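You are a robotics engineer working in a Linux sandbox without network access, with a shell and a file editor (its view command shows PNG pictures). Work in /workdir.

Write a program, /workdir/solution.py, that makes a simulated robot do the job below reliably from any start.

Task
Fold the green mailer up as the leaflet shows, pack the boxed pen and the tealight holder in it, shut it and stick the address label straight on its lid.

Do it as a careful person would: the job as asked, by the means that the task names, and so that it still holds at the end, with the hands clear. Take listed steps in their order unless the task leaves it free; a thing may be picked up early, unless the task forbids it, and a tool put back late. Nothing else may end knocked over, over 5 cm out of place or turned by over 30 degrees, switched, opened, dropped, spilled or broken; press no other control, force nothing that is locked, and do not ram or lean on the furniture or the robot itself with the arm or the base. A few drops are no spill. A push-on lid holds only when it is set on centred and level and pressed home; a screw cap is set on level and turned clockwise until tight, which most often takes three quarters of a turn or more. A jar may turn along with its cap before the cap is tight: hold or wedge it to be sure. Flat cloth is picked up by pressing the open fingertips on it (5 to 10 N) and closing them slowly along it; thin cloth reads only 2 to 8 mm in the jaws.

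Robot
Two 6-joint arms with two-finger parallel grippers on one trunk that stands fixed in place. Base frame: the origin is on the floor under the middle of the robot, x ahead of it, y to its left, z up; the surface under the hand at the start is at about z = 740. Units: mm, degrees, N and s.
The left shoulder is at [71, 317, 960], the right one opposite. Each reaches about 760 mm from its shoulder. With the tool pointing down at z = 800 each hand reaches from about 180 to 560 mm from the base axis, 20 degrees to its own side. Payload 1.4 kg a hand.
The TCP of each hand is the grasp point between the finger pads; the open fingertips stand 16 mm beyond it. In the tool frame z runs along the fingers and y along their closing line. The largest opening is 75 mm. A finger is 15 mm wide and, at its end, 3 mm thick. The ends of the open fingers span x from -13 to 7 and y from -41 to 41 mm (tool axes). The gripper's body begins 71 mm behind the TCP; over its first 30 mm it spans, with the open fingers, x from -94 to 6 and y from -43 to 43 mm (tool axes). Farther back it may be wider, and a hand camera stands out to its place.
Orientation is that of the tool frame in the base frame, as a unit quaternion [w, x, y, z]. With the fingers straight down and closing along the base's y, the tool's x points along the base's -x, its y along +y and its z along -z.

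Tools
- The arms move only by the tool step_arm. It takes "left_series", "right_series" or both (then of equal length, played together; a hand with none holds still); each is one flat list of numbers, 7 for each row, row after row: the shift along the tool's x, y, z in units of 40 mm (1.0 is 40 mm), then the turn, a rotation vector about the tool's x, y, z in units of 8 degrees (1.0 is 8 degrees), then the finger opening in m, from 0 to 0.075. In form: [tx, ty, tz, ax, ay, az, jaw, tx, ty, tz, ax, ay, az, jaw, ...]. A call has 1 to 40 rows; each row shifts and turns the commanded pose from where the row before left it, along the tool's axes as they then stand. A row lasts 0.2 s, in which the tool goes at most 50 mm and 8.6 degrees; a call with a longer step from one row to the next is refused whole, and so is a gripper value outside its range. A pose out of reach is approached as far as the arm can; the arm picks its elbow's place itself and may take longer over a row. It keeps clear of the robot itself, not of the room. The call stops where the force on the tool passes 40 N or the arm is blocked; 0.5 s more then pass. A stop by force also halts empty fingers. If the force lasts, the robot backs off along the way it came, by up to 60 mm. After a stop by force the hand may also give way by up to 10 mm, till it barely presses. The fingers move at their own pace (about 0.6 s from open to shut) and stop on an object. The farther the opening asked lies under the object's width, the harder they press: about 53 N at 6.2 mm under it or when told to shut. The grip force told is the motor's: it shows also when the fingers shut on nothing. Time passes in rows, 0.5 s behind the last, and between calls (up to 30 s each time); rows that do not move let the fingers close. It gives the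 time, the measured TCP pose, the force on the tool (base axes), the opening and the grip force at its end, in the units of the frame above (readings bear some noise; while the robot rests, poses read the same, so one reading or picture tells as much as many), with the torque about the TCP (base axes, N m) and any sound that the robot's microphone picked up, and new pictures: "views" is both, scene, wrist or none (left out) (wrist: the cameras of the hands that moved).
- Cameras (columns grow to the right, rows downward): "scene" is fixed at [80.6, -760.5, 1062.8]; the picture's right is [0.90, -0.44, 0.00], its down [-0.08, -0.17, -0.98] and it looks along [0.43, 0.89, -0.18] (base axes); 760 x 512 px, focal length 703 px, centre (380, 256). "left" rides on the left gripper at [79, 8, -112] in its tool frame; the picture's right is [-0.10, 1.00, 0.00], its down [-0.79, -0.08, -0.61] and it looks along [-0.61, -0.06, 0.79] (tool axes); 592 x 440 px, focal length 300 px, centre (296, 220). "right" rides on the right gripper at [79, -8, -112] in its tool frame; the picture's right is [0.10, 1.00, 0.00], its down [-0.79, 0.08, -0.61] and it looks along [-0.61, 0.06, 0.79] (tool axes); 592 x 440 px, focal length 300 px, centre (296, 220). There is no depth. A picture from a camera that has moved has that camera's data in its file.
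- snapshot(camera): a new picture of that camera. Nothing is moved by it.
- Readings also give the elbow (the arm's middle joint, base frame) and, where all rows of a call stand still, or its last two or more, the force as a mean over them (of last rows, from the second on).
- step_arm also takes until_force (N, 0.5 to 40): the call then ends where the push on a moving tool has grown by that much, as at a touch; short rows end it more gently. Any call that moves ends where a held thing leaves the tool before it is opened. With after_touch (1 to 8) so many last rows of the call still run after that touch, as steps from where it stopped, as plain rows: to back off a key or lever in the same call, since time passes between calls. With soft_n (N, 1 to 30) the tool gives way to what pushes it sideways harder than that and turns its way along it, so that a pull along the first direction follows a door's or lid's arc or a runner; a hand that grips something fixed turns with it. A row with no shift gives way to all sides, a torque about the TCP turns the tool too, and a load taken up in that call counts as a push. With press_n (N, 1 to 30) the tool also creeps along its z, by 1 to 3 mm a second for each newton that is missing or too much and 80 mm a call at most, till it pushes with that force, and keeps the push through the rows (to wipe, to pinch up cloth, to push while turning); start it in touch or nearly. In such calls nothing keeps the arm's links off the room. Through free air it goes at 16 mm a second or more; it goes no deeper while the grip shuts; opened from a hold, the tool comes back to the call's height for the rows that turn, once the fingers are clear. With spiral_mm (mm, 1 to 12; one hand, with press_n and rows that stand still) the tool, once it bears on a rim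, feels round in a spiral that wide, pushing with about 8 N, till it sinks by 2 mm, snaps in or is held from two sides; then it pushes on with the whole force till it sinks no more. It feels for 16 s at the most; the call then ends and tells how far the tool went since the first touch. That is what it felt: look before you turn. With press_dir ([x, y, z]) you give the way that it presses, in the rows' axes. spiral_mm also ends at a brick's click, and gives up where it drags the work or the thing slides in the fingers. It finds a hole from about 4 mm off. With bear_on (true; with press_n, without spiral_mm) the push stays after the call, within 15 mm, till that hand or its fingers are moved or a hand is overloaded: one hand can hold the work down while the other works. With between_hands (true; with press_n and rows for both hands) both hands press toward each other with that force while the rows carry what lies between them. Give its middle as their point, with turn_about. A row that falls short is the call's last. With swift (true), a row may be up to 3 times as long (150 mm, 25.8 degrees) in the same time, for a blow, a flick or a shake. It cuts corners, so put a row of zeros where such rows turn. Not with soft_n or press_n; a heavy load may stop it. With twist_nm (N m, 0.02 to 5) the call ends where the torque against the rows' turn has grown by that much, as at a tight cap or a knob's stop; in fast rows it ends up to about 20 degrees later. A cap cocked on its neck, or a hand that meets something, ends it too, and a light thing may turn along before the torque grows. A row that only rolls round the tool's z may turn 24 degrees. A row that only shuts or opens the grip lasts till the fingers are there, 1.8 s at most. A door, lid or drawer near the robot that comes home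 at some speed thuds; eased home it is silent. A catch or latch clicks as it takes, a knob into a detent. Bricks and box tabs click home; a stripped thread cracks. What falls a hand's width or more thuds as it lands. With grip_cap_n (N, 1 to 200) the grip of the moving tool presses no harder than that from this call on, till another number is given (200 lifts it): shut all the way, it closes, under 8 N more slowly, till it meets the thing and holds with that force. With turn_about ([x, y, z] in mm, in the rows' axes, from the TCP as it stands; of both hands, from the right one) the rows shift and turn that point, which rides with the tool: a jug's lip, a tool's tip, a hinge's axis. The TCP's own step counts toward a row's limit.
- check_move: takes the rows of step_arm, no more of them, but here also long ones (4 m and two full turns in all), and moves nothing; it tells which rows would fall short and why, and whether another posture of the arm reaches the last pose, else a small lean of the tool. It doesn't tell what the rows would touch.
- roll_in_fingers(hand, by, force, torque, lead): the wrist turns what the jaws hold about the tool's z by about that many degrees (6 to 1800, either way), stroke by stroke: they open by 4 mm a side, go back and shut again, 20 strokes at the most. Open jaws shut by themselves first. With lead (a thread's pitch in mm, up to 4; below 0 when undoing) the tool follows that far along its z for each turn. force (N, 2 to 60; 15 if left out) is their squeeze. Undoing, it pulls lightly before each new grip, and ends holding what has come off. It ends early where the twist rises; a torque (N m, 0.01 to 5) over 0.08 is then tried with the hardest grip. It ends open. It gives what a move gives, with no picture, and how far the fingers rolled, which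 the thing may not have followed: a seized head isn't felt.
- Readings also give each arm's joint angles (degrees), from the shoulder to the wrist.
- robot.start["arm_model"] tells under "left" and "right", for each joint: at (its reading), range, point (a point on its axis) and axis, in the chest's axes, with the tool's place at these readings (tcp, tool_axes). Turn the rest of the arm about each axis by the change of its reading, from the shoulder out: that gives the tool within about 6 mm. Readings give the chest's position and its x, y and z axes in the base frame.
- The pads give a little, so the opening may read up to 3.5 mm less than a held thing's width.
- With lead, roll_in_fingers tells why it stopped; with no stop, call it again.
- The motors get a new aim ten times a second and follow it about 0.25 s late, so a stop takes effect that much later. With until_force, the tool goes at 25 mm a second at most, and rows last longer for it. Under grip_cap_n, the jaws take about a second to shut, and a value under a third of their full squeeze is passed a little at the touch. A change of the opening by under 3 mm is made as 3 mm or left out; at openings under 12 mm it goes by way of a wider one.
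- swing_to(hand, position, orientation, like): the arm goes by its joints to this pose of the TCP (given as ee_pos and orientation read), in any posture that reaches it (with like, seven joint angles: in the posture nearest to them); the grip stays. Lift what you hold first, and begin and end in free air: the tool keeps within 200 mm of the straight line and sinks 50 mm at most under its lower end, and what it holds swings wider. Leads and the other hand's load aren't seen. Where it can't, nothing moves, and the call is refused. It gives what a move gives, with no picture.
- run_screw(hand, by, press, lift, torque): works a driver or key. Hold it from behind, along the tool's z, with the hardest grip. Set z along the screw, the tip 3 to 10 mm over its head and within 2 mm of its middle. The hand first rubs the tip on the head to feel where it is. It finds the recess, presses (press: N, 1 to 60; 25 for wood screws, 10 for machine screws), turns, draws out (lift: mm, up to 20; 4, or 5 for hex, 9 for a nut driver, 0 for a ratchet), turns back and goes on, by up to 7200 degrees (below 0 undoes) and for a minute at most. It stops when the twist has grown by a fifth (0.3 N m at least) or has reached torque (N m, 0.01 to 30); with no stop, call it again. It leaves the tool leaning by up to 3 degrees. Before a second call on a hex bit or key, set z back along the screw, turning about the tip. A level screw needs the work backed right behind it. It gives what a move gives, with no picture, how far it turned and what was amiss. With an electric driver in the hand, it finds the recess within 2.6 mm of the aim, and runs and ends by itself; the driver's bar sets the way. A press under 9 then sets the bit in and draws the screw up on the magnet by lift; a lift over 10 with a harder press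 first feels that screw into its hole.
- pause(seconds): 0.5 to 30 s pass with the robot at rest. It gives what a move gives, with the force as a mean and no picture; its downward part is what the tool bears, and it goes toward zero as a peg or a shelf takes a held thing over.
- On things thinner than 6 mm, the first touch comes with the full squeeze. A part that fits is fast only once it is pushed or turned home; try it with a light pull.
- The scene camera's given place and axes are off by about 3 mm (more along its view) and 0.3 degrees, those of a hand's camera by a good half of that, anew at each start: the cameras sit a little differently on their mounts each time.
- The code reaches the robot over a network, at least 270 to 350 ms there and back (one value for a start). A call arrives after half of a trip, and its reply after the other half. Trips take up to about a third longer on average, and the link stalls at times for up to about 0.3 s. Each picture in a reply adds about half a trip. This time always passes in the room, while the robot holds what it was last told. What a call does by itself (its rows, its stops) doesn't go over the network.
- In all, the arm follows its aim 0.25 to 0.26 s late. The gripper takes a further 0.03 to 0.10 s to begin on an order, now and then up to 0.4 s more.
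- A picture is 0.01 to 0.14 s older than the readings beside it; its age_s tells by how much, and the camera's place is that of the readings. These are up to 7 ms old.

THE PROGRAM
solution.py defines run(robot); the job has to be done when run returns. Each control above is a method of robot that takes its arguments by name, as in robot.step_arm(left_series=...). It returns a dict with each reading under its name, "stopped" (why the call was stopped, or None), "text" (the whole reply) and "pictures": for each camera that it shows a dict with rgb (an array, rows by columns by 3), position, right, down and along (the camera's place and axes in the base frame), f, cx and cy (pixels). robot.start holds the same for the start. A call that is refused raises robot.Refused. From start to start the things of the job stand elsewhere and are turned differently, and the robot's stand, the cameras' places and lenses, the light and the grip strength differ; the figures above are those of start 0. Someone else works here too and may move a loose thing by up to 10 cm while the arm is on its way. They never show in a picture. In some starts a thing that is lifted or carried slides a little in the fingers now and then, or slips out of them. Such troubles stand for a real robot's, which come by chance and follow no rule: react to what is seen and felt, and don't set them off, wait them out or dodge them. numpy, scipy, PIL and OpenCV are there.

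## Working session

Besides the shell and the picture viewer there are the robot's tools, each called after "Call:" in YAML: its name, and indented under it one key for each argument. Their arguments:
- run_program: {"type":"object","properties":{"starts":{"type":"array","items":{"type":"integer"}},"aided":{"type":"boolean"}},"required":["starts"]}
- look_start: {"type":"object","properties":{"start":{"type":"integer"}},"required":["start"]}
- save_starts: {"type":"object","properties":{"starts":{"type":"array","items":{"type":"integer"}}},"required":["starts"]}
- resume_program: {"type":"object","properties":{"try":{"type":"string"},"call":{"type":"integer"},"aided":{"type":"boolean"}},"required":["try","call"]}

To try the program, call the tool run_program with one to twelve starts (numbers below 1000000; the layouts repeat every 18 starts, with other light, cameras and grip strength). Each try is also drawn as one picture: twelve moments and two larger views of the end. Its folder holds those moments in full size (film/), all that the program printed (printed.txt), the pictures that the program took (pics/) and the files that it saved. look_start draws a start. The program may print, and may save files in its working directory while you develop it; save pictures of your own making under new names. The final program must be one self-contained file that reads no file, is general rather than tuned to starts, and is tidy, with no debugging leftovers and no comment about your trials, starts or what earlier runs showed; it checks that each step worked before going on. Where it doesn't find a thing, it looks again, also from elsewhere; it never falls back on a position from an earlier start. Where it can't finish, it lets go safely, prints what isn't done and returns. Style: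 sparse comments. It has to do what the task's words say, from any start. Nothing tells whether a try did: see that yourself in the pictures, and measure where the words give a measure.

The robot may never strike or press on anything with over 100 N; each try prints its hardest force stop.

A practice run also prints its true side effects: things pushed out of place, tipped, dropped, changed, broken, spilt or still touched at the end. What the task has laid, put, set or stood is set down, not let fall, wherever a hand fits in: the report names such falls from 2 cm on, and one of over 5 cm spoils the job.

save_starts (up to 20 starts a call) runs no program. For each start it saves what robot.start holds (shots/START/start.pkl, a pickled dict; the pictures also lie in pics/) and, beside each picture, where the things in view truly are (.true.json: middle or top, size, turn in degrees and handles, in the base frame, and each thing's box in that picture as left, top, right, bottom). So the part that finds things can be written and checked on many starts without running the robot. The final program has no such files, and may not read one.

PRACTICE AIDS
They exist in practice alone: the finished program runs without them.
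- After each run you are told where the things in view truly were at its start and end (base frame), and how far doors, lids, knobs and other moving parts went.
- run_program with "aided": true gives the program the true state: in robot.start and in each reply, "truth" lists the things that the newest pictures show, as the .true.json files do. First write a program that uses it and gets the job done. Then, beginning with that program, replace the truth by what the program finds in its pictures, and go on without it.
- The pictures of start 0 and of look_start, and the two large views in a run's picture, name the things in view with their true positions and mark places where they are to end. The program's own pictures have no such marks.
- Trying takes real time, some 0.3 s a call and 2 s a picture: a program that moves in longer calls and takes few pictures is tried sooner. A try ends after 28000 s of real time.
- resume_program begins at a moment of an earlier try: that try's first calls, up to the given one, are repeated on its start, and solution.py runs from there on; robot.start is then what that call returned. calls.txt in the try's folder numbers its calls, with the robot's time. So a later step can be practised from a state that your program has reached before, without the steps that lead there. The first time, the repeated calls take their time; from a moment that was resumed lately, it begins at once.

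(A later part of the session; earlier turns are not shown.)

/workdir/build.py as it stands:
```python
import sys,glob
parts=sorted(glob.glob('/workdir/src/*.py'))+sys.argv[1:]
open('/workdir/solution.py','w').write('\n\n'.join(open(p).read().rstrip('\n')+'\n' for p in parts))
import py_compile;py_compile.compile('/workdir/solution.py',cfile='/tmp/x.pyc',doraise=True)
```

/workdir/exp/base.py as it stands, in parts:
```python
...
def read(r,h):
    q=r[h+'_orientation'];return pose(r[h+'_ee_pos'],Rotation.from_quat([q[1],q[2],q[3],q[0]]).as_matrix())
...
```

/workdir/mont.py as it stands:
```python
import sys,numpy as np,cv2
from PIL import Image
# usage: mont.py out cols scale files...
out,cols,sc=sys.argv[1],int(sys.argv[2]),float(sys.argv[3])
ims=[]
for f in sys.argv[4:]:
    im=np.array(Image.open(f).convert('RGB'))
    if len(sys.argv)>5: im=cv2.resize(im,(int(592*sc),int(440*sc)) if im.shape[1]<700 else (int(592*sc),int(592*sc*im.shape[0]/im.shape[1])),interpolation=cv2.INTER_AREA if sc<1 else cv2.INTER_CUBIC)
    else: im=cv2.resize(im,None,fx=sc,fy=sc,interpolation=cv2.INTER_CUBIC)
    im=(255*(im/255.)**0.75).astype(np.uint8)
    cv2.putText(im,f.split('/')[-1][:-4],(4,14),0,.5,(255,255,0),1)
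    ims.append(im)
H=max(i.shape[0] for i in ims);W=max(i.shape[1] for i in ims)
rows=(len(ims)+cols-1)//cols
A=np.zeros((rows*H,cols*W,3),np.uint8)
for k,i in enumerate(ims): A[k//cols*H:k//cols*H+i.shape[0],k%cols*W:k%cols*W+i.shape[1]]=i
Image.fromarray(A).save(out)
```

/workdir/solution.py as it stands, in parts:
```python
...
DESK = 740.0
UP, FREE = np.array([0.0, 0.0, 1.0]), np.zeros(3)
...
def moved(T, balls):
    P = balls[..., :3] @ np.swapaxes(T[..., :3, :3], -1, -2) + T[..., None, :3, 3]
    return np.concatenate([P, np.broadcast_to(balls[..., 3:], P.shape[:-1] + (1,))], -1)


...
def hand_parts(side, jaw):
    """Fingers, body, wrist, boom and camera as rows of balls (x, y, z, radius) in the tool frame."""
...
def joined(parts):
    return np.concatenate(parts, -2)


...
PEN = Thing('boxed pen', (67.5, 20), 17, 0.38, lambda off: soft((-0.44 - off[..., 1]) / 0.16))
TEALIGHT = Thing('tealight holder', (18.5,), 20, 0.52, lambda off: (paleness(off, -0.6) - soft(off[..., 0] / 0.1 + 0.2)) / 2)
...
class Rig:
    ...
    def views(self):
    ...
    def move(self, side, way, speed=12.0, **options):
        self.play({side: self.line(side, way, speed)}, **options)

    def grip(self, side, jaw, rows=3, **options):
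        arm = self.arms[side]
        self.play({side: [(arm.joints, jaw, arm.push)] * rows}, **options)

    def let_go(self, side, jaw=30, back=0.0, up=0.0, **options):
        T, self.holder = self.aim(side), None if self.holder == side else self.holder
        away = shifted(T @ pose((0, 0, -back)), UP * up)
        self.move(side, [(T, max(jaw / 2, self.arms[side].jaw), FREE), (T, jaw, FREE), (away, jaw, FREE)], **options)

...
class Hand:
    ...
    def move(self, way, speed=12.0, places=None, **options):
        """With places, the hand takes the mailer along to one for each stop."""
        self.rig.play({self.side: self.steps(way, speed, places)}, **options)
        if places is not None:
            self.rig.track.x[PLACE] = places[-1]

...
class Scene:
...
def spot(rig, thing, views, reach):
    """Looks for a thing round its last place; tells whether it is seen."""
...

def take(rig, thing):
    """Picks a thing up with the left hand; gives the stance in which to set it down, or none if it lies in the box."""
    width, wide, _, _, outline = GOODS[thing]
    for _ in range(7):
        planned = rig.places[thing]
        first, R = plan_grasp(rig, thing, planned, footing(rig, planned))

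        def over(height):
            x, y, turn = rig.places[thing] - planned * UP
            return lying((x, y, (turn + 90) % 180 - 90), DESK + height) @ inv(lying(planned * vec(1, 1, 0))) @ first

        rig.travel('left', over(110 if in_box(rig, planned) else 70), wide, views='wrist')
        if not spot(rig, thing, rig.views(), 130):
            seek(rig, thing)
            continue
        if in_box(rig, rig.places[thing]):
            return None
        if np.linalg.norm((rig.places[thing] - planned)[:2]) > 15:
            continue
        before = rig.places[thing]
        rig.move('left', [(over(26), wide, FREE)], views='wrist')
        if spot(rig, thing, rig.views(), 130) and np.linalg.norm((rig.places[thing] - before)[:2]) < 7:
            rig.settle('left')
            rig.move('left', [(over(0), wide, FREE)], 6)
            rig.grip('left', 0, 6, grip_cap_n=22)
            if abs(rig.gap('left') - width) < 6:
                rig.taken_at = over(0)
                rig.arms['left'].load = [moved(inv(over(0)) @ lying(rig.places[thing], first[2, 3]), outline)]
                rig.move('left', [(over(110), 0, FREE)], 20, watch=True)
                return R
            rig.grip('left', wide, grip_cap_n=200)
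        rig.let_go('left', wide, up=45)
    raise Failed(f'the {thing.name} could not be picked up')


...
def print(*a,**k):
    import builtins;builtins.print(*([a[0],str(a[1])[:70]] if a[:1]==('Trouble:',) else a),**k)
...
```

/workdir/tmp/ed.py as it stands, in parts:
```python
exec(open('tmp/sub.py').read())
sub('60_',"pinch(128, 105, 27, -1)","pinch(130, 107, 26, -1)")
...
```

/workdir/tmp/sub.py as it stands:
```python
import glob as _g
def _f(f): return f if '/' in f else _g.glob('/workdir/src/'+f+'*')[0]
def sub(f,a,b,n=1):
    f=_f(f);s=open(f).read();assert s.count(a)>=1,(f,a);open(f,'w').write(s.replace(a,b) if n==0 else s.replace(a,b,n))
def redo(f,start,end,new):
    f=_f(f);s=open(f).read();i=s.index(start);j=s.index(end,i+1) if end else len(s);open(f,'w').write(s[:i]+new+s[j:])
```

```bash
cd /workdir && cat src/34_desk.py src/45_plan.py src/55_move.py src/75_shut.py
```

```text
# ---------------------------------------------------------------- the room on the desk

CELL = 6.0
CORNER, CELLS = vec(120, -750, DESK), (130, 250, 50)
PLINTH = pose((41, 0, 826)), vec(131, 520, 46)


def tint(rgb):
    r, g, b = np.moveaxis(np.log(rgb + 6), -1, 0)
    return np.stack([r - g, g - b, g], -1)


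def wood_tints(views, M):
    """For each camera, the colour of the desk round the flat blank."""
    ring = RIM[:, :3] + 12 * RIM[:, 3:6]
    ring = apply(M, ring[card_distance(shaped(), np.c_[ring, np.zeros(len(ring))]) > 8])
    found = {}
    for view in views:
        px = view.pixel(ring)
        found.setdefault(view.name, []).append(tint(sample(view.rgb, px))[sample(view.clear, px) > 0.99])
    return {name: np.median(np.vstack(rows), 0) for name, rows in found.items()}


def block_distance(block, P):
    T, half = block
    return np.linalg.norm(np.maximum(np.abs(apply(inv(T), P)) - half, 0), axis=-1)


class Desk:
    """Whatever is not seen as bare wood stands in the way, as high as no picture sees wood past it."""

    def __init__(self, views, M):
        self.wood = wood_tints(views, M)
        floor = self.cells()[..., 0, :].reshape(-1, 3)
        masks = [self.bare(view, M) for view in views]
        wood = sum(sample(mask[0], view.pixel(floor)) > 90 for view, mask in zip(views, masks)).reshape(CELLS[:2]) > 0
        along = wood[:, 40:-40].mean(1)
        self.edge = CORNER[0] + CELL * np.argmax(along > 0.4 * along[:50].max())
        taken, self.solid = floor[:, 0] > max(self.edge + 15, 190), np.zeros(CELLS, bool)
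        for level in range(CELLS[2]):
            for view, mask in zip(views, masks):
                P = floor[taken] + UP * CELL * level
                ray = view.T[:3, 3] - P
                flat = ray[:, 2] < (0.2 if level else 0.45) * np.linalg.norm(ray, axis=1)
                taken[taken] = flat | (sample(mask[1], view.pixel(P)) < 90)
            if not level:
                taken = ndimage.binary_opening(taken.reshape(CELLS[:2]), np.ones((3, 3))).ravel()
            self.solid[..., level] = taken.reshape(CELLS[:2])
        self.tall = self.solid[..., -1].copy()
        # What is tall in the middle is the leaflet, which leans back.
        for level in range(CELLS[2]):
            behind = np.pad(self.tall, ((int(0.45 * level), 0), (0, 0)))[:CELLS[0]]
            self.solid[:, 50:-50, level] &= (behind | ~self.tall)[:, 50:-50]
        self.furnish([])

    @staticmethod
    def cells():
        return (CORNER + CELL * grid(*[np.arange(count) for count in CELLS])).reshape(CELLS + (3,))

    def bare(self, view, M):
        tints = tint(view.rgb)
        off = tints - self.wood[view.name]
        wood = (np.abs(off[..., 0]) < 0.09) & (np.abs(off[..., 1]) < 0.16) & (np.abs(off[..., 2] + 0.1) < 0.7)
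        card = np.zeros(wood.shape, np.uint8)
        for panel in PANELS:
            px = view.pixel(apply(M, panel.corners))
            if px.min() > -1e4:
                cv2.fillConvexPoly(card, np.int32(px), 1)
        card = cv2.dilate(card, np.ones((9, 9))) & (tints[..., 0] < 0.065)
        return [cv2.morphologyEx(np.uint8(100 * mask * view.clear), cv2.MORPH_OPEN, np.ones((5, 5))) for mask in (wood, wood | (card > 0))]

    def furnish(self, blocks):
        """Puts blocks of known size in the place of the low heaps that stand there."""
        cells = self.cells()
        for block in blocks:
            near = block_distance(block, cells[..., 0, :] + UP * (block[0][2, 3] - DESK)) < 60
            self.solid[near & ~self.tall] = False
        gaps = [block_distance(block, cells) for block in blocks + [PLINTH]]
        self.field = np.float32(np.min(gaps + [ndimage.distance_transform_edt(~self.solid, CELL) - CELL], 0))

    def distance(self, balls):
        cell = np.rint((balls[..., :3] - CORNER) / CELL).astype(int)
        inside = np.clip(cell, 0, np.subtract(CELLS, 1))
        above = CELL * np.maximum(cell[..., 2] - inside[..., 2], 0)
        return self.field[inside[..., 0], inside[..., 1], inside[..., 2]] + above - balls[..., 3]
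# ---------------------------------------------------------------- where to work

PLACES = grid(np.arange(280, 521, 20), np.arange(-220, 221, 20), np.arange(-150, 16, 7.5))
NEARBY = grid(*[np.arange(-14, 15, 7)] * 2, np.arange(-5, 6, 2.5))
OUTLINE = np.vstack([RIM[::4, :3]] + [panel.corners for panel in PANELS])
OUTLINE_PANEL = np.concatenate([RIM_PANEL[::4]] + [np.full(len(panel.corners), k) for k, panel in enumerate(PANELS)])
BASE_CORNERS = grid([-HALF_U, HALF_U], [-HALF_V, HALF_V], [0], [0])


def leeway(rig, side, T, jaw, push):
    """Room round an arm. The command for a push downward lies lower and nearer to the robot, and needs room too."""
    parts, toward = arm_parts(side, T, jaw), (arm_base(side) - T[:, None, :3, 3]) * vec(1, 1, 0)
    balls, beyond = joined(parts[:-1]), push[2] * (1.8 * UP - 2.2 * toward / np.linalg.norm(toward, axis=-1, keepdims=True))
    gaps = np.minimum(rig.desk.distance(balls), block_distance(PLINTH, balls[..., :3] + beyond) - balls[..., 3])
    return np.minimum(gaps.min(-1), own_gap(parts) + 2 * min(push[2], 0))


class Scene:
    """A moment of the work: stops of the worker and its helper, and the folds as if the worker were the right hand.
    With a share under 1, the mailer is only so far on its way to the place; one that may sway wants more room."""

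    def __init__(self, work=(), helper=(), share=1.0, sway=0.3, **folds):
        self.work, self.helper, self.share, self.sway, self.frames = work, helper, share, sway, shaped(**folds)

    def hands(self, side):
        return [(hand, [(mirrored(hand, T), jaw, push) for T, jaw, push in stops])
                for hand, stops in ((side, self.work), (OTHER[side], self.helper)) if len(stops)]

    def reach(self, rig, side, M):
        return sum(want(13, 4.5, np.min([solve_arm(hand, M @ T)[1] for T, _, _ in stops], 0)) for hand, stops in self.hands(side))

    def footing(self, rig, side, M):
        rim = on_panels(self.frames, OUTLINE, OUTLINE_PANEL) * vec(OUT[side], 1, 1)
        room = rig.desk.distance(moved(M, np.c_[rim, np.zeros(len(rim))])).min(-1)
        tips = [(*apply(T, TIP), 12) for _, stops in self.hands(side) for T, _, _ in stops if apply(T, TIP)[2] < 5]
        borne = moved(M, np.vstack([BASE_CORNERS] + tips))
        return bool(self.share) * (want(11, 3.5, room) + self.sway * want(0, 35, room)
                                   + want(0, 6, (borne[..., 0] - borne[..., 3]).min(-1) - rig.desk.edge))

    def things(self, rig, side, M):
        return sum(want(10, 5, np.min([leeway(rig, hand, M @ T, jaw, push) for T, jaw, push in stops], 0))
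                   for hand, stops in self.hands(side))

    def arms(self, rig, side, M):
        arms = [[arm_parts(hand, M @ T, jaw) for T, jaw, _ in stops] for hand, stops in self.hands(side)]
        links = [moved(np.linalg.inv(M), joined(parts[6:])) * vec(OUT[side], 1, 1, 1) for arm in arms for parts in arm]
        cost = want(2, 6, card_distance(self.frames, joined(links)).min(-1)) if links else 0.0
        if len(arms) == 2:
            cost += want(28, 7, np.min([np.minimum(between(joined(a[6:]), joined(b[2:])), between(joined(a[2:]), joined(b[6:])))
                                        for a in arms[0] for b in arms[1]], 0))
        return cost

    def cramped(self, rig, side):
        return sum(test(rig, side, rig.track.M[None])[0] for test in (self.reach, self.things, self.arms))


def off_by(place, goal):
    return np.linalg.norm((place - goal) * vec(1, 1, 3), axis=-1)


def want(need, scale, got):
    return np.exp(np.minimum((need - got) / scale, 12))


def on_the_way(stops=(), by_helper=False, **folds):
    return [Scene(*(((), stops) if by_helper else (stops, ())), share, **folds) for share in np.linspace(0, 1, 7)]


def best_place(rig, side, scenes, ways=([],), origin=None):
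    """How cramped these scenes are with the mailer at the best place for them, that place, and the best way there."""
    origin = rig.track.place if origin is None else origin

    def total(test, scenes, places):
        return sum(test(scene, rig, side, lying(origin + scene.share * (places - origin))) for scene in scenes)

    def best(places):
        cost = off_by(places, origin) / 150 + 2.5 * (off_by(places, origin) > 0)
        for test, count in ((Scene.reach, 2000), (Scene.footing, 800), (Scene.things, 200), (Scene.arms, 2)):
            cost = cost + total(test, scenes, places) + [total(test, way, places) * (off_by(places, origin) > 0) for way in ways]
            keep = np.argsort(cost.min(0))[:count]
            places, cost = places[keep], cost[:, keep]
        return cost[:, 0], places

    cost, places = best(np.vstack([origin, *(place + NEARBY for place in best(PLACES)[1])]))
    return cost.min(), places[0], cost.argmin()


def detour(rig, goal, carrier=None):
    """The next place on a way that takes the mailer, and the hand that carries it, past everything to the goal."""
    holds = [[(mirrored(side, inv(rig.track.M) @ rig.aim(side)), 0, FREE)] * (side == carrier) for side in ('right', 'left')]
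    scene, start, via = Scene(*holds, **rig.track.folds), rig.track.place, np.vstack([goal, PLACES])
    via = via[off_by(via, start) + off_by(via, goal) < off_by(start, goal) + (150 if carrier else 250)]
    path = [a + share * (b - a) for a, b in ((start, via), (via, goal)) for share in np.linspace(0.2, 1, 7)]
    cost = np.max([sum(test(rig, 'right', lying(places)) for test in (scene.footing, scene.reach, scene.things)) for places in path], 0)
    return via[np.argmin(cost + (off_by(via, start) + off_by(via, goal)) / 100 + (off_by(via, goal) > 0))]
# ---------------------------------------------------------------- moving the mailer

# The notch between an ear and a side flap takes a fingertip.
NOTCH = vec(149.7, 60.6, 0)
TIP_STANCES = grid([-5, 10, 25], [-60, 0, 60], [-40, 0, 40])


def nudging(rig, side, path, corner):
    """The cost, the arm's shape and the stops for a closed finger that goes along in one of the four notches."""
    spot, out, push = NOTCH * corner, corner + UP, -3 * UP
    options, fingers = [], joined(hand_parts(side, 0)[:2])[:, :3]
    for lean, spin, inward in TIP_STANCES:
        T = inv(path[4]) @ natural(side, apply(path[4], spot), lean, spin, inward)
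        depth = (spot - apply(T, fingers)) * out
        bearing = depth[apply(T, fingers)[:, 2] < 5].max(0)
        wedge = (bearing - depth[fingers[:, 2] > 15].max(0)).max()
        poses = path @ shifted(T, out * bearing)
        parts = arm_parts(side, poses[::2], 0)
        # A fingertip that leans outward and slides outward on the desk digs in.
        outward = np.diff(np.linalg.norm(poses[:, :2, 3] - arm_base(side)[:2], axis=1)).clip(0).sum()
        card = card_distance(rig.track.frames(), moved(rig.track.M @ np.linalg.inv(path[::2]), joined(parts[2:])))
        cost = (want(14, 5, solve_arm(side, poses)[1].min()) + want(10, 5, leeway(rig, side, poses[::2], 0, push).min())
                + want(10, 5, card.min()) + want(14, 5, poses[:, 0, 3].min() - rig.desk.edge)
                + wedge / 2 + abs(spin) / 200 + abs(inward) / 200 + outward * (lean + 5) / 400)
        options.append((cost, poses, joined(parts)))
    clear, ranked = path[:, :3, :3] @ corner, []
    for cost, T, balls in sorted(options, key=lambda option: option[0])[:6]:
        rubs = [FREE] + [1.8 * step / max(np.linalg.norm(step), 1) for step in np.diff(T[:, :3, 3], axis=0)]
        taking = [(shifted(T[0], 7 * clear[0] + UP * z), 0, f) for z, f in ((40, FREE), (4, FREE), (0, FREE), (0, push))]
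        going = [(shifted(P, c), 0, push + rub) for P, c, rub in zip(T, clear, rubs)]
        leaving = [(shifted(T[-1], away * clear[-1] + UP * z), 0, f)
                   for away, z, f in ((0, 0, push), (4, 1, FREE), (9, 6, FREE), (9, 40, FREE))]
        ranked.append((cost, balls, (taking, going, leaving)))
    return ranked


def slide(rig, place):
    """Slides the flat blank to a place between a fingertip of each hand."""
    for _ in range(6):
        start = rig.track.place.copy()
        if off_by(start, place) < 18:
            return
        goal = detour(rig, place)
        goal = start + (goal - start) / (1 + abs(goal[2] - start[2]) // 50)
        path, pairs = lying(np.linspace(start, goal, 9)), []
        for corner in grid([1, -1], [1, -1], [0]):
            pairs += itertools.product(*(nudging(rig, side, path, sign * corner) for side, sign in SIDE.items()))
        pair = min(pairs, key=lambda p: p[0][0] + p[1][0] + want(32, 7, between(p[0][1], p[1][1]).min()))
        ways = {side: option[2] for side, option in zip(SIDE, pair)}
        rig.park('right')
        for side in SIDE:
            rig.travel(side, ways[side][0][0][0], 0, views='both')
            see(rig)
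        if off_by(rig.track.place, start) < 20:
            since = rig.track.M @ inv(path[0])
            for part, views in enumerate((None, None, 'both')):
                rig.play({side: rig.line(side, [(since @ T, jaw, push) for T, jaw, push in ways[side][part]], 8)
                          for side in SIDE}, views=views)
            rig.track.x[PLACE] += goal - start
            see(rig, slid=12)


def take_hold(hand, hold, least=1.0):
    """A hold gives three stops: before a wall, round it, and closed on it."""
    approach(hand, hold(hand)[0])
    way = hold(hand)
    hand.move(way[:2], 10)
    hand.move(way[2:] * 3, views='both')
    see(hand.rig, slid=4)
    hand.check_hold('wall', least)


def carry(hand, goal):
    """Takes the mailer along in the hand that holds it."""
    rig = hand.rig
    if off_by(rig.track.place, goal) < 15:
        return
    for place in (detour(rig, goal, hand.side), goal, goal):
        places = np.linspace(rig.track.place, place, 5)[[0, 0, 1, 2, 3, 4, 4]]
        poses = lying(places) @ inv(rig.track.M) @ rig.aim(hand.side)
        rig.move(hand.side, [(shifted(T, UP * 3 * (0 < k < 6)), 0, FREE) for k, T in enumerate(poses)], 10, views='both')
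        rig.track.x[PLACE] = place
        see(rig, slid=15)
        if off_by(rig.track.place, goal) < 15:
            return


def plan(rig, tasks, folds, carriers=(), then=()):
    """The best of these tasks (side, scenes), with an eye to the scenes that follow: its side, its place,
    and the best of the carriers (hold, hand) to take the mailer there."""
    plans = []
    for side, scenes in tasks:
        ways = [on_the_way(hold(hand)[::2], hand.side != side, **folds) for hold, hand in carriers]
        cost, goal, way = best_place(rig, side, scenes, ways or [on_the_way(**folds)])
        plans.append((cost + (best_place(rig, side, then, origin=goal)[0] if then else 0), side, goal, carriers and carriers[way]))
    return min(plans, key=lambda option: option[0])[1:]


def arrange(rig, tasks, folds, holds, then=()):
    """Carries the mailer to the best place for one of these tasks, and tells the task's side."""
    side, goal, (hold, hand) = plan(rig, tasks, folds, [(hold, Hand(rig, side)) for hold in holds for side in SIDE], then)
    if off_by(rig.track.place, goal) > 15:
        rig.park(hand.other.side)
        take_hold(hand, hold)
        carry(hand, goal)
        rig.grip(hand.side, 35)
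        hand.move(hold(hand)[1::-1], views='both')
        see(rig, slid=6)
    return side
# ---------------------------------------------------------------- shutting the lid
# One hand, the keeper, folds its wing and then holds the lid by it; the other does its wing and the tuck flap.

AJAR, TUCKED = 48, 62
SPRUNG = {'lid': 55, 'tuck': 49}
SHUT_BOX = {**OPEN_BOX, 'lid': 91.5, 'tuck': 88, 'left_wing': 95, 'right_wing': 95}
# Distance from the lid's middle, depth before it, jaw opening, push inward and forward.
HEM = [[(131, 0, 0, 0, 1), (125, 24, 26, .7, 2.2), (110, 41, 47, 1.5, 1.8)],
       [(88, 45, 53, 2.5, .5), (65, 40, 48, 3, 0), (50, 32, 40, 2.5, -1)], [(48, 22, 28), (48, 8, 9), (48, 7, 0), (48, 7, 0)]]
BENDS = [[(15, 75, 1), (30, 75, 1), (45, 75, 1)], [(60, 75, 1), (75, 75, 1), (90, 75, 1)], [(105, 66, 1), (118, 52, .9)],
         [(120, 44, .5), (120, 42, 0), (120, 42, 0)]]
EASING = [[(71, 30, 43, 4), (72, 20, 48, 4), (73, 10, 58, 4), (75, 2, 70, 5)],
          [(80, 0, 75, 8), (86, 0, 75, 12), (91, 0, 75, 15), (91, 0, 75, 15)]]


def at_wing(keeper, u, depth, jaw, inward=0.0, forward=0.0, down=0.0, lid=0.0):
    F = folded('lid', back=OPEN_BOX['back'], lid=lid)
    R = F[:3, :3] @ rx(-90) @ ry(58) @ rz(180 * keeper) @ rx(180)
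    return touch(apply(F, (u, 201, depth - 1)), R, 0, (0.5 - keeper) * jaw), jaw, (-inward, -forward, -down)


def behind_wing(keeper, angle=0.0, lid=0.0):
    """The way to the back of a wing."""
    stop = at_wing(keeper, 132 + min(angle, 0) / 3, 50 * sind(min(angle, 0)) - 18, 0, lid=lid)
    return [(shifted(stop[0], vec(40, 4, 25)), 0, FREE), stop]


def round_wing(u, angle=0.0, lid=0.0):
    """The fingers are wide enough apart to pass a wing that is bent."""
    edge = 60 * sind(np.clip(angle, -45, 45))
    return at_wing(False, u, max(edge, 0) + 15, abs(edge) + 30, lid=lid)


def off_wing(keeper, to, lid=0.0):
    return [at_wing(keeper, *row, lid=lid) for row in ((48, 16, 22), (48, 16, 22), (80, 20, 28), (to, 20, 28))]


def at_tuck(tuck, jaw, share=0.0, gap=1.0):
    """One finger is on the tuck flap, the other comes down on the lid."""
    F = folded('tuck', back=OPEN_BOX['back'], lid=AJAR, tuck=tuck)
    T = touch(apply(F, (25, 284.5, -gap)), stance(0, 22, 30 - AJAR), 0, jaw / 2)
    return T, jaw, F[:3, 2] * min(10 * tuck, 4 * tuck + 230) / 42 * share


def from_ajar(lid):
    return turn_about(vec(0, HALF_V, HEIGHT), (lid - AJAR, 0, 0))


def lowered(lid):
    return from_ajar(lid) @ at_tuck(120, 42)[0], 39, -4 * UP


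def easing(lid, lean, jaw, down):
    """The finger on the lid stays there and presses it shut, while the other one swings off the tuck flap."""
    T = lowered(lid)[0]
    return touch(apply(T, TIP - vec(0, 21, 0)), rx(lean + 30 - lid) @ T[:3, :3], 0, -jaw / 2), jaw, -down * UP


def on_lid(lid, over=0.0, down=0.0):
    return touch(apply(folded('lid', back=OPEN_BOX['back'], lid=lid), (0, 220, -over)), stance(0, 25, -10)), 0, -down * UP


def shut_scenes():
    def hemming(keeper):
        return behind_wing(keeper) + [at_wing(keeper, *rows[-1]) for rows in HEM]

    return [Scene(hemming(True), [round_wing(170), at_wing(False, 50, 2, 3)], **OPEN_BOX),
            Scene([at_wing(True, 48, 7, 8)], hemming(False), **OPEN_BOX),
            Scene(off_wing(True, 150, TUCKED)[::3], [at_tuck(0, 75, 0, 25), at_tuck(90, 75), at_tuck(120, 42)], lid=AJAR, **OPEN_BOX),
            Scene((), [lowered(70), easing(91, 0, 75, 15), on_lid(90, 60), on_lid(90, 0, 20)], lid=70, **OPEN_BOX)]


def lid_angle(rig):
    return rig.track.angle('back') + rig.track.angle('lid') - OPEN_BOX['back']


def hem(hand, keeper, lid=0.0):
    """Folds a wing flat on the lid, so that it stays square to it afterwards."""
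    rig, wing = hand.rig, hand.side + '_wing'
    for _ in range(3):
        hand.travel(behind_wing(keeper, rig.track.angle(wing), lid)[0], views='both')
        see(rig, {wing: rig.track.angle(wing) - 10}, span=35)
        hand.move(behind_wing(keeper, rig.track.angle(wing), lid), 8)
        for rows in HEM:
            hand.move([at_wing(keeper, *row, lid=lid) for row in rows], 8)
        if rig.gap(hand.side) > 4.5:
            return rig.track.expect(wing, 172, 2)
        hand.move(off_wing(keeper, 175, lid), views='both')
        see(rig, {wing: 30}, 8, span=60)
    raise Failed(f'the {hand.side} wing could not be folded')


def fold_wings(keeper, tucker):
    """Ends with the keeper holding the lid by its wing; gives the lid's angle."""
    rig, wing = keeper.rig, tucker.side + '_wing'
    if rig.track.angle(wing) > 70:
        rig.park(tucker.side)
        lid = lid_angle(rig)
        hem(keeper, True, lid)
        return lid
    rig.park(keeper.side)
    approach(tucker, round_wing(170))
    see(rig, {wing: rig.track.angle(wing)}, span=35)
    lid = lid_angle(rig)
    tucker.move([round_wing(u, rig.track.angle(wing), lid) for u in (170, 50)])
    tucker.move([at_wing(False, 50, 2, 0, lid=lid)] * 3 + [at_wing(False, 50, 2, 0)])
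    tucker.check_hold('lid')
    rig.holder = tucker.side
    hem(keeper, True)
    rig.holder = None
    tucker.move(off_wing(False, 175), views='both')
    rig.holder = keeper.side
    see(rig, {'lid': 0}, 4)
    hem(tucker, False)
    rig.holder = None
    tucker.move(off_wing(False, 150), views='both')
    see(rig, {wing: 92}, 4)
    return 0.0


def tuck_in(keeper, tucker):
    """The keeper lets go only when the tuck flap is behind the front wall."""
    def together(way, lids):
        M = rig.track.M
        backing = [(M @ from_ajar(lid) @ inv(M) @ held, 0, M[:3, :3] @ vec(0, -push[1], -9)) for lid, (_, _, push) in zip(lids, way)]
        rig.play({tucker.side: tucker.steps(way, 8), keeper.side: rig.line(keeper.side, backing)})

    rig, start = keeper.rig, fold_wings(keeper, tucker)
    keeper.move([at_wing(True, 48, 7, 0, down=9, lid=lid) for lid in np.linspace(start, AJAR, 4)], 8, views='both')
    see(rig, {'lid': AJAR}, 5)
    held = rig.aim(keeper.side)
    approach(tucker, at_tuck(0, 75, 0, 25))
    tucker.move([at_tuck(0, 75, 0, 4)])
    for rows in BENDS:
        together([at_tuck(*row) for row in rows], [AJAR] * 3)
    lids = np.linspace(AJAR, TUCKED, 6)
    together([lowered(lid) for lid in lids], lids)
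    keeper.move(off_wing(True, 150, TUCKED))
    rig.track.expect(keeper.side + '_wing', 103, 3)
    rig.track.expect('tuck', 88, 2)
    tucker.move([lowered(66), lowered(70)], 6)
    for rows in EASING:
        tucker.move([easing(*row) for row in rows], 6)
    tucker.move([easing(90, 0, 75, 0), raised(easing(90, 0, 75, 0), 60, 75)], views='both')
    see(rig, {'lid': 89}, 8, (keeper.side,), 50, or_else=SPRUNG)


def close_lid(rig):
    if rig.track.angle('lid') < 68:
        keeper = Hand(rig, arrange(rig, [(side, shut_scenes()) for side in SIDE], OPEN_BOX, [side_hold]))
        tuck_in(keeper, keeper.other)
        rig.park(keeper.side)
        if rig.track.angle('lid') < 68:
            raise Failed('the tuck flap did not go in')
    hand = Hand(rig, max(SIDE, key=lambda side: apart(rig.aim(side), PARK[side])[0]))
    approach(hand, on_lid(rig.track.angle('lid'), 25))
    hand.press([on_lid(rig.track.angle('lid'), 3), on_lid(90, 0, 12), on_lid(92, 0, 20)], 30)
    hand.move([on_lid(90), on_lid(90, 60)], views='both')
    see(rig, {'lid': 91}, 6, (hand.other.side,), 50, or_else=SPRUNG)
    if rig.track.angle('lid') < 84:
        raise Failed('the lid did not stay shut')
    rig.track.fix(SHUT_BOX)
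```

```bash
cd /workdir && for r in 102_start112 102_start121 105_start204 105_start214; do echo == $r; grep -E " (take|seek|set_down|pack):|TROUBLE" runs/$r/trace.txt | grep -v see | cut -c1-110; done; grep -h TROUBLE runs/09[0-9]_*/trace.txt runs/10*/trace.txt | sed -E 's/@[0-9]+ //; s/ [a-z_<>]+:[0-9]+.*//' | sort | uniq -c | sort -rn
```

```text
== 102_start112
154 take:1963 L e 0,4,-1 F -1,2,0 g68 dM -2,-2,-1 Rbe=89
155 take:1972 L e 0,-2,0 F 0,1,1 g68 dM -2,-2,-1 
159 take:1975 L e -1,1,2 F -1,0,2 g68 dM -2,-2,-1 
160 take:1976 L e 0,0,0 F -1,0,-1 g39 dM -2,-2,-1 
161 take:1980 L e 1,-1,0 F -2,3,-2 g39 dM -2,-2,-1 
163 set_down:2001 L e -1,-1,-1 F 0,0,1 g39 dM -3,-3,-1 
167 set_down:2005 L e -1,-2,3 F 2,1,2 g39 dM -3,-3,-1 
168 set_down:2009 L e -1,-1,2 F -2,-2,0 g50 dM -3,-3,-1 
169 set_down:2011 L e 1,1,2 F 1,2,-2 g50 dM -3,-3,-1 
170 pack:2021 L e 0,-3,1 F 0,0,0 g0 dM -3,-3,-1  pen(-2,14,12 y1 t0) tea(-369,-117,19 y50 t0)
171 pack:2022 L e 1,-1,0 F 1,0,-1 g0 dM -3,-3,-1  pen(-2,34,12 y-3 t0) tea(-369,-117,19 y50 t0)
172 take:1963 L e 0,0,1 F 1,0,0 g75 dM -3,-1,-1 
173 take:1972 L e 0,-2,2 F 1,0,3 g75 dM -3,-1,-1 
177 take:1975 L e 0,2,1 F -1,0,3 g75 dM -3,-1,-1 
178 take:1976 L e 0,0,0 F 0,-1,0 g55 dM -3,-1,-1 
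179 take:1980 L e 1,-1,3 F -1,-4,-3 g55 dM -3,-1,-1 
181 set_down:2001 L e -2,-1,0 F 0,0,1 g55 dM -2,0,-1 
185 set_down:2005 L e -2,-3,-2 F 3,3,1 g55 dM -2,0,-1 
186 set_down:2009 L e -2,-4,-1 F 0,-1,0 g68 dM -2,0,-1 
187 set_down:2011 L e 0,-1,-1 F 0,0,-2 g68 dM -2,0,-1 
TROUBLE @187 the tealight holder is not in the box <lambda>:2379 pack:2025
199 take:1963 L e -1,-1,-4 F -1,-1,0 g75 dM -3,-2,-1 
== 102_start121
177 take:1963 L e -2,1,1 F 1,6,0 g68 dM -6,3,0 
178 take:1963 L e -1,1,-1 F 1,0,0 g68 dM -6,3,0 
179 take:1972 L e -1,-1,-1 F 0,2,1 g68 dM -6,3,0 
183 take:1975 L e 0,2,2 F -1,-2,1 g68 dM -6,3,0 
184 take:1976 L e 0,0,-1 F 0,1,1 g39 dM -6,3,0 
185 take:1980 L e 0,0,-2 F 1,-1,-2 g39 dM -6,3,0 
188 set_down:2001 L e -1,-2,-1 F 1,-1,1 g39 dM -7,1,0 
192 set_down:2005 L e 0,0,4 F -2,-3,6 g39 dM -7,1,0 
193 set_down:2009 L e 3,1,5 F 4,4,-2 g50 dM -7,1,0 
194 set_down:2011 L e 1,1,1 F -4,-3,0 g50 dM -7,1,0 
195 pack:2021 L e 0,-1,1 F -1,-1,1 g0 dM -7,1,0  pen(2,17,12 y-179 t0) tea(-291,-13,19 y-29 t0)
196 pack:2022 L e 0,0,1 F 0,0,-1 g0 dM -6,1,0  pen(3,34,12 y178 t0) tea(-291,-14,19 y-29 t0)
197 take:1963 L e 0,-1,0 F 0,1,0 g75 dM -6,3,0 
198 take:1963 L e 0,-1,0 F 1,3,0 g75 dM -6,3,0 
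199 take:1972 L e -1,-1,0 F 0,1,2 g75 dM -6,3,0 
202 take:1975 L e 0,1,1 F 0,0,2 g75 dM -6,3,0 
203 take:1976 L e 0,1,-1 F 0,1,1 g55 dM -6,3,0 
204 take:1980 L e 0,0,0 F 0,0,-2 g55 dM -6,3,0 
206 set_down:2001 L e -1,-2,0 F 0,0,0 g55 dM -6,4,0 
209 set_down:2005 L e -1,-2,-1 F -3,-3,4 g55 dM -6,4,0 
210 set_down:2009 L e -1,-1,0 F -1,-2,1 g68 dM -6,4,0 
211 set_down:2011 L e 0,0,0 F -1,-2,-2 g68 dM -6,4,0 
== 105_start204
163 take:1996 L e -2,2,-1 F 0,-1,1 g68 dM -1,1,1 
164 take:2005 L e 0,0,0 F -1,0,2 g68 dM -1,1,1 
166 take:1996 L e 1,2,1 F 0,-2,0 g68 dM -1,1,1 
167 take:2005 L e 1,0,0 F -1,3,1 g68 dM -1,1,1 
168 take:2008 L e 0,-2,2 F 2,-5,2 g68 dM -1,1,1 
169 take:2009 L e 0,-1,-2 F 0,1,0 g39 dM -1,1,1 
170 take:2013 L e -1,0,-2 F 1,-1,-2 g39 dM -1,1,1 
172 set_down:2034 L e 0,-1,-1 F 1,0,0 g39 dM -2,-1,1 
176 set_down:2038 L e 1,-2,1 F -3,-3,5 g39 dM -2,-1,1 
177 set_down:2042 L e 0,0,2 F 0,0,0 g50 dM -2,-1,1 
178 set_down:2044 L e 1,1,1 F -2,-4,-2 g50 dM -2,-1,1 
179 pack:2054 L e 1,0,1 F 0,0,0 g0 dM -2,-1,1  pen(0,13,12 y0 t0) tea(-279,39,19 y110 t0)
180 pack:2055 L e 1,1,0 F -1,0,-1 g0 dM 0,-1,1  pen(3,34,12 y-3 t0) tea(-279,37,19 y110 t0)
181 take:1996 L e 1,0,1 F 0,0,1 g75 dM -1,1,0 
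182 take:2005 L e 1,0,0 F 0,0,2 g75 dM -1,1,0 
183 take:2008 L e 1,0,1 F 0,0,1 g75 dM -1,1,0 
184 take:2009 L e 1,-1,-1 F 1,2,0 g54 dM -1,1,0 
185 take:2013 L e 1,0,0 F 0,-1,-1 g54 dM -1,1,0 
187 set_down:2034 L e -1,-1,-1 F -1,-1,2 g54 dM -1,2,0 
190 set_down:2038 L e -1,0,-2 F -4,-3,5 g54 dM -1,2,0 
191 set_down:2042 L e 1,1,0 F -2,-2,0 g68 dM -1,2,0 
192 set_down:2044 L e 0,2,0 F -1,0,-2 g68 dM -1,2,0 
== 105_start214
168 take:1996 L e -1,4,-3 F -2,3,2 g68 dM -5,-1,0 
169 take:2005 L e 0,0,-2 F -1,2,2 g68 dM -5,-1,0 
171 take:1996 L e 0,1,1 F 1,-2,0 g68 dM -5,-1,0 
172 take:2005 L e 2,-2,-2 F 0,3,1 g68 dM -5,-1,0 
176 take:2008 L e -5,4,15 F 1,-7,5 g68 dM -5,-1,0 
177 take:2009 L e -1,1,0 F -1,2,1 g40 dM -5,-1,0 
178 take:2013 L e 1,0,0 F 2,-11,-2 g40 dM -5,-1,0 
180 set_down:2034 L e 1,-2,-1 F 4,5,-2 g40 dM -6,-4,1 
184 set_down:2038 L e -1,0,3 F -1,-2,5 g40 dM -6,-4,1 
185 set_down:2042 L e -1,1,4 F 0,0,1 g50 dM -6,-4,1 
186 set_down:2044 L e 0,1,0 F -1,0,-1 g50 dM -6,-4,1 
187 pack:2054 L e 0,-2,-1 F 1,0,3 g0 dM -6,-4,1  pen(0,15,12 y0 t0) tea(-379,94,19 y53 t0)
188 pack:2055 L e 0,0,-1 F 1,-1,-1 g0 dM -5,-4,1  pen(0,34,12 y-3 t0) tea(-379,93,19 y53 t0)
189 take:1996 L e 1,-1,-1 F -1,1,1 g75 dM -5,-3,1 
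190 take:2005 L e 1,-1,0 F 0,-1,2 g75 dM -5,-3,1 
192 take:2008 L e -1,-1,-1 F -2,2,2 g75 dM -5,-3,1 
193 take:2009 L e 0,-1,-1 F 0,0,1 g55 dM -5,-3,1 
194 take:2013 L e 1,0,-1 F 0,-2,-3 g55 dM -5,-3,1 
196 set_down:2034 L e -1,-2,-2 F 0,0,0 g55 dM -5,-3,0 
200 set_down:2038 L e -2,-3,-2 F 0,0,2 g55 dM -5,-3,0 
201 set_down:2042 L e -1,-1,-1 F -1,-1,0 g68 dM -5,-3,0 
202 set_down:2044 L e -1,1,1 F 2,0,-1 g68 dM -5,-3,0 
      9 TROUBLE a move fell short
      8 TROUBLE the right arm finds no way there
      6 TROUBLE the right hand has not got the wall
      4 TROUBLE the right wall does not roll over
      4 TROUBLE the right hand has not got the lid
      4 TROUBLE the right arm does not reach there
      4 TROUBLE the boxed pen could not be picked up
      4 TROUBLE an ear does not stay in
      3 TROUBLE the tabs of the right wall did not click home
      3 TROUBLE the mailer does not keep its place
      3 TROUBLE the left hand has not got the ear
      3 TROUBLE the label was not found on its feeder
      2 TROUBLE the tealight holder is not in the box
      2 TROUBLE the tabs of the left wall did not click home
      2 TROUBLE stopped in row 6 (right hand): the force on the tool passed 
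      2 TROUBLE stopped in row 21 (left hand): the force on the tool passed 
      2 TROUBLE stopped in row 2 (right hand): the force on the tool passed 
      2 TROUBLE stopped in row 1 (right hand): the force on the tool passed 
      1 TROUBLE the label is not in the hand
      1 TROUBLE the front wall did not stay up
      1 TROUBLE stopped in row 7 (right hand): the force on the tool passed 
      1 TROUBLE stopped in row 5 (left hand): the held thing left the tool; 
      1 TROUBLE stopped in row 3 (left hand): the held thing left the tool; 
      1 TROUBLE stopped in row 18 (left hand): the force on the tool passed 
      1 TROUBLE stopped in row 17 (left hand): the arm was blocked; the comm
      1 TROUBLE stopped in row 15 (left hand): the force on the tool passed 
      1 TROUBLE stopped in row 14 (left hand): the force on the tool passed 
      1 TROUBLE stopped in row 12 (left hand): the force on the tool passed 
      1 TROUBLE stopped in row 1 (right hand): the arm was blocked (hand on 
      1 TROUBLE row 1 steps farther than a row can; nothing moved
```

```bash
cd /workdir && ls runs/105_start214/pics | tail -62 | head -30 | tr '\n' ' '; sed -n 166,180p runs/105_start214/calls.txt | cut -c1-150; grep -n "MOVED" runs/105_start214/trace.txt
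```

```text
227_left.json 227_left.png 227_right.json 227_right.png 227_scene.json 227_scene.png 232_right.json 232_right.png 232_scene.json 232_scene.png 233_left.json 233_left.png 233_right.json 233_right.png 233_scene.json 233_scene.png 238_right.json 238_right.png 238_scene.json 238_scene.png 239_left.json 239_left.png 239_scene.json 239_scene.png 240_right.json 240_right.png 240_scene.json 240_scene.png 251_right.json 251_right.png 166 555.8 s step_arm
167 559.4 s step_arm
168 562.2 s step_arm
169 564.3 s step_arm
170 566.8 s step_arm
171 568.4 s step_arm
172 570.5 s step_arm
173 572.1 s step_arm
174 573.2 s step_arm
175 574.3 s step_arm
176 576.2 s step_arm
177 579.7 s step_arm
178 581.7 s step_arm
179 591.0 s step_arm
180 593.7 s step_arm
```

```bash
cd /workdir && ls runs/105_start214/pics | grep -E "^1(6[6-9]|7[0-9]).*png" | tr '\n' ' '; rm -f /tmp/m.png; cd runs/105_start214/pics; python3 /workdir/mont.py /tmp/m.png 2 0.9 168_left.png 169_left.png 171_left.png 172_left.png
```

```text
178_left.png 178_scene.png Traceback (most recent call last):
  File "/workdir/mont.py", line 7, in <module>
    im=np.array(Image.open(f).convert('RGB'))
                ~~~~~~~~~~^^^
    fp = builtins.open(filename, "rb")
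FileNotFoundError: [Errno 2] No such file or directory: '168_left.png'
```

View /tmp/m.png

```text
The path /tmp/m.png does not exist. Please provide a valid path.
```

```bash
cd /workdir && ls runs/105_start214/pics | grep png | tr '\n' ' ' | sed 's/.png//g' | cut -c1-2200
```

```text
000_left 000_right 000_scene 004_left 005_left 007_left 008_left 010_left 011_left 013_left 014_left 016_left 017_left 019_left 021_left 022_right 024_right 025_right 027_right 028_right 030_right 031_right 033_right 034_right 036_right 037_scene 038_left 038_scene 039_right 039_scene 043_left 043_right 043_scene 044_right 044_scene 046_left 046_right 046_scene 050_left 050_right 050_scene 051_left 051_right 051_scene 054_left 054_right 054_scene 055_left 055_right 055_scene 067_left 067_scene 068_left 068_scene 069_left 069_scene 070_right 070_scene 072_left 072_right 072_scene 075_left 075_right 075_scene 076_left 076_right 076_scene 079_left 079_right 079_scene 080_left 080_right 080_scene 092_scene 093_right 094_right 094_scene 102_right 102_scene 103_left 106_right 106_scene 108_right 108_scene 109_right 109_scene 111_right 111_scene 113_left 113_scene 115_left 115_scene 116_left 116_scene 117_left 117_right 117_scene 120_left 120_right 120_scene 121_left 121_right 121_scene 124_left 124_right 124_scene 127_left 127_right 127_scene 130_left 130_scene 144_right 144_scene 148_right 148_scene 150_right 150_scene 151_right 151_scene 153_left 153_right 153_scene 156_left 156_right 156_scene 157_left 157_right 157_scene 160_left 160_right 160_scene 161_left 161_right 161_scene 164_right 164_scene 178_left 178_scene 181_right 181_scene 183_right 183_scene 184_right 184_scene 186_right 186_scene 188_left 189_left 191_left 192_left 199_left 199_scene 208_left 208_scene 209_left 210_left 215_left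 215_scene 222_left 222_scene 224_right 224_scene 227_left 227_right 227_scene 232_right 232_scene 233_left 233_right 233_scene 238_right 238_scene 239_left 239_scene 240_right 240_scene 251_right 251_scene 252_left 254_right 254_scene 258_right 258_scene 259_left 260_right 260_scene 266_right 268_left 268_scene 272_left 274_left 282_left 282_scene 
```

```bash
rm -f /tmp/m.png; cd /workdir/runs/105_start214/pics; python3 /workdir/mont.py /tmp/m.png 2 0.9 188_left.png 189_left.png 191_left.png 192_left.png
```

```text
(no output)
```

View /tmp/m.png

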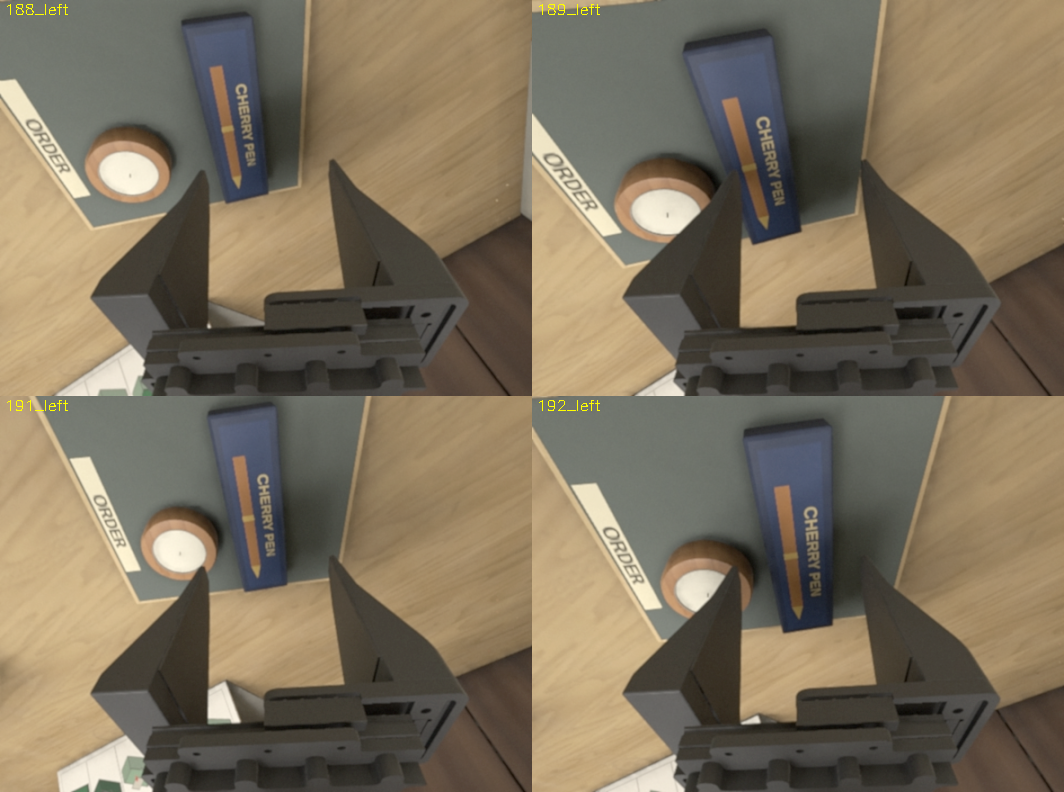

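```bash
cd /workdir && python3 - <<'E'
exec(open('tmp/sub.py').read())
sub('70_',"""def take(rig, thing):
""","""def past_holder(rig, T):
    \"\"\"The widest opening round the pen at which the fingers come down beside the tealight holder.\"\"\"
    spot(rig, TEALIGHT, rig.views(), 130)
    for jaw in range(68, 47, -4):
        fingers = moved(T, joined(hand_parts('left', jaw)[:2]))
        if np.linalg.norm(fingers[fingers[:, 2] < DESK + 34, :2] - rig.places[TEALIGHT][:2], axis=1).min() > 32:
            break
    return jaw


def take(rig, thing):
""")
sub('70_',"""        before = rig.places[thing]
        rig.move('left', [(over(26), wide, FREE)], views='wrist')
""","""        before, jaw = rig.places[thing], past_holder(rig, over(0)) if thing is PEN else wide
        rig.move('left', [(over(26), jaw, FREE)], views='wrist')
""")
sub('70_',"""            rig.move('left', [(over(0), wide, FREE)], 6)
""","""            rig.move('left', [(over(0), jaw, FREE)], 6)
""")
sub('70_',"""            rig.grip('left', wide, grip_cap_n=200)
        rig.let_go('left', wide, up=45)
""","""            rig.grip('left', jaw, grip_cap_n=200)
        rig.let_go('left', jaw, up=45)
""")
E
python3 build.py && awk 'length>125{print FILENAME":"FNR": "length}' src/*.py | wc -l; awk 'length>130{print FILENAME":"FNR": "$0}' src/*.py; python3 -m pyflakes solution.py 2>&1 | head; python3 - <<'E'
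import ast,re
s=open('/workdir/solution.py').read();t=ast.parse(s)
names=set()
for n in ast.walk(t):
    if isinstance(n,(ast.FunctionDef,ast.ClassDef)): names.add(n.name)
for n in t.body:
    if isinstance(n,ast.Assign):
        for x in ast.walk(n.targets[0]):
            if isinstance(x,ast.Name): names.add(x.id)
    if isinstance(n,(ast.Import,ast.ImportFrom)):
        for a in n.names: names.add(a.asname or a.name)
print([n for n in names if len(re.findall(r'\b%s\b'%n,s))<2])
E
```

```text
26
src/34_desk.py:70:         return [cv2.morphologyEx(np.uint8(100 * mask * view.clear), cv2.MORPH_OPEN, np.ones((5, 5))) for mask in (wood, wood | (card > 0))]
src/40_rig.py:80:         return np.linalg.norm(push) > 18 and self.miss(side) < 15 and -push @ self.reply[side + '_wrist_force'] < 0.35 * push @ push
src/40_rig.py:215:         nodes = [self.arms[side].joints, eased(side, goal, error), solve_arm(side, PARK[side])[0]] + retreats(start) + retreats(goal)
src/45_plan.py:94:     cost = np.max([sum(test(rig, 'right', lying(places)) for test in (scene.footing, scene.reach, scene.things)) for places in path], 0)
src/55_move.py:95:         plans.append((cost + (best_place(rig, side, then, origin=goal)[0] if then else 0), side, goal, carriers and carriers[way]))
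src/60_walls.py:93:     scenes = [Scene([by_ear(wall, a, ear)], share=share, sway=1.5, **{'back': 72, wall: a}) for a, ear, _, share in TURNS[wall][1:]]
src/60_walls.py:96:         return scenes + [Scene([by_ear(wall, a, ear), backed(by_ear(wall, a, ear), 45 * (a < 80), 30)], back=a) for a, ear, _ in BACK_AGAIN[1::2]]
src/60_walls.py:98:                            [on_front(127, 35), on_front(171, 3, -24 * UP), on_front(145, 3, -16 * UP), raised(on_front(95, 12), 25, 0)], back=70, front=130)]
src/65_sides.py:5:         (60, 22, 38, 36, 42, -2, 0), (75, 32, 33, 39, 58, -2, -.7), (86, 52, 28, 42, 72, -2.3, -2), (90, 78, 22, 42, 72, -3, -3.5),
src/70_pack.py:13:             for v, z, back in ((10, 45, -13), (-22, 42, -8), (-22, 12, -8), (16, 12, -15), (16, 12, -15), (7, 12, -15), (2, 112, -13))]
src/75_shut.py:69:             Scene(off_wing(True, 150, TUCKED)[::3], [at_tuck(0, 75, 0, 25), at_tuck(90, 75), at_tuck(120, 42)], lid=AJAR, **OPEN_BOX),
src/75_shut.py:125:         backing = [(M @ from_ajar(lid) @ inv(M) @ held, 0, M[:3, :3] @ vec(0, -push[1], -9)) for lid, (_, _, push) in zip(lids, way)]
src/80_label.py:32:     return [(touch(apply(LABEL_SPOT, (u, v, 0)) * vec(-1, 1, 1), stance(-55, 14, -6)), 0, FREE) for u, v in (points[:2], points[2:])]
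src/80_label.py:50:     points = [before + UP * 45, before, under] + [pinched + ahead * heading(angle) + z * UP for ahead, z in ((0, 3), (3, 15), (8, 38), (10, 93))]
python3.13: No module named pyflakes
['run', 'onto', 'LID', 'wrap']
```

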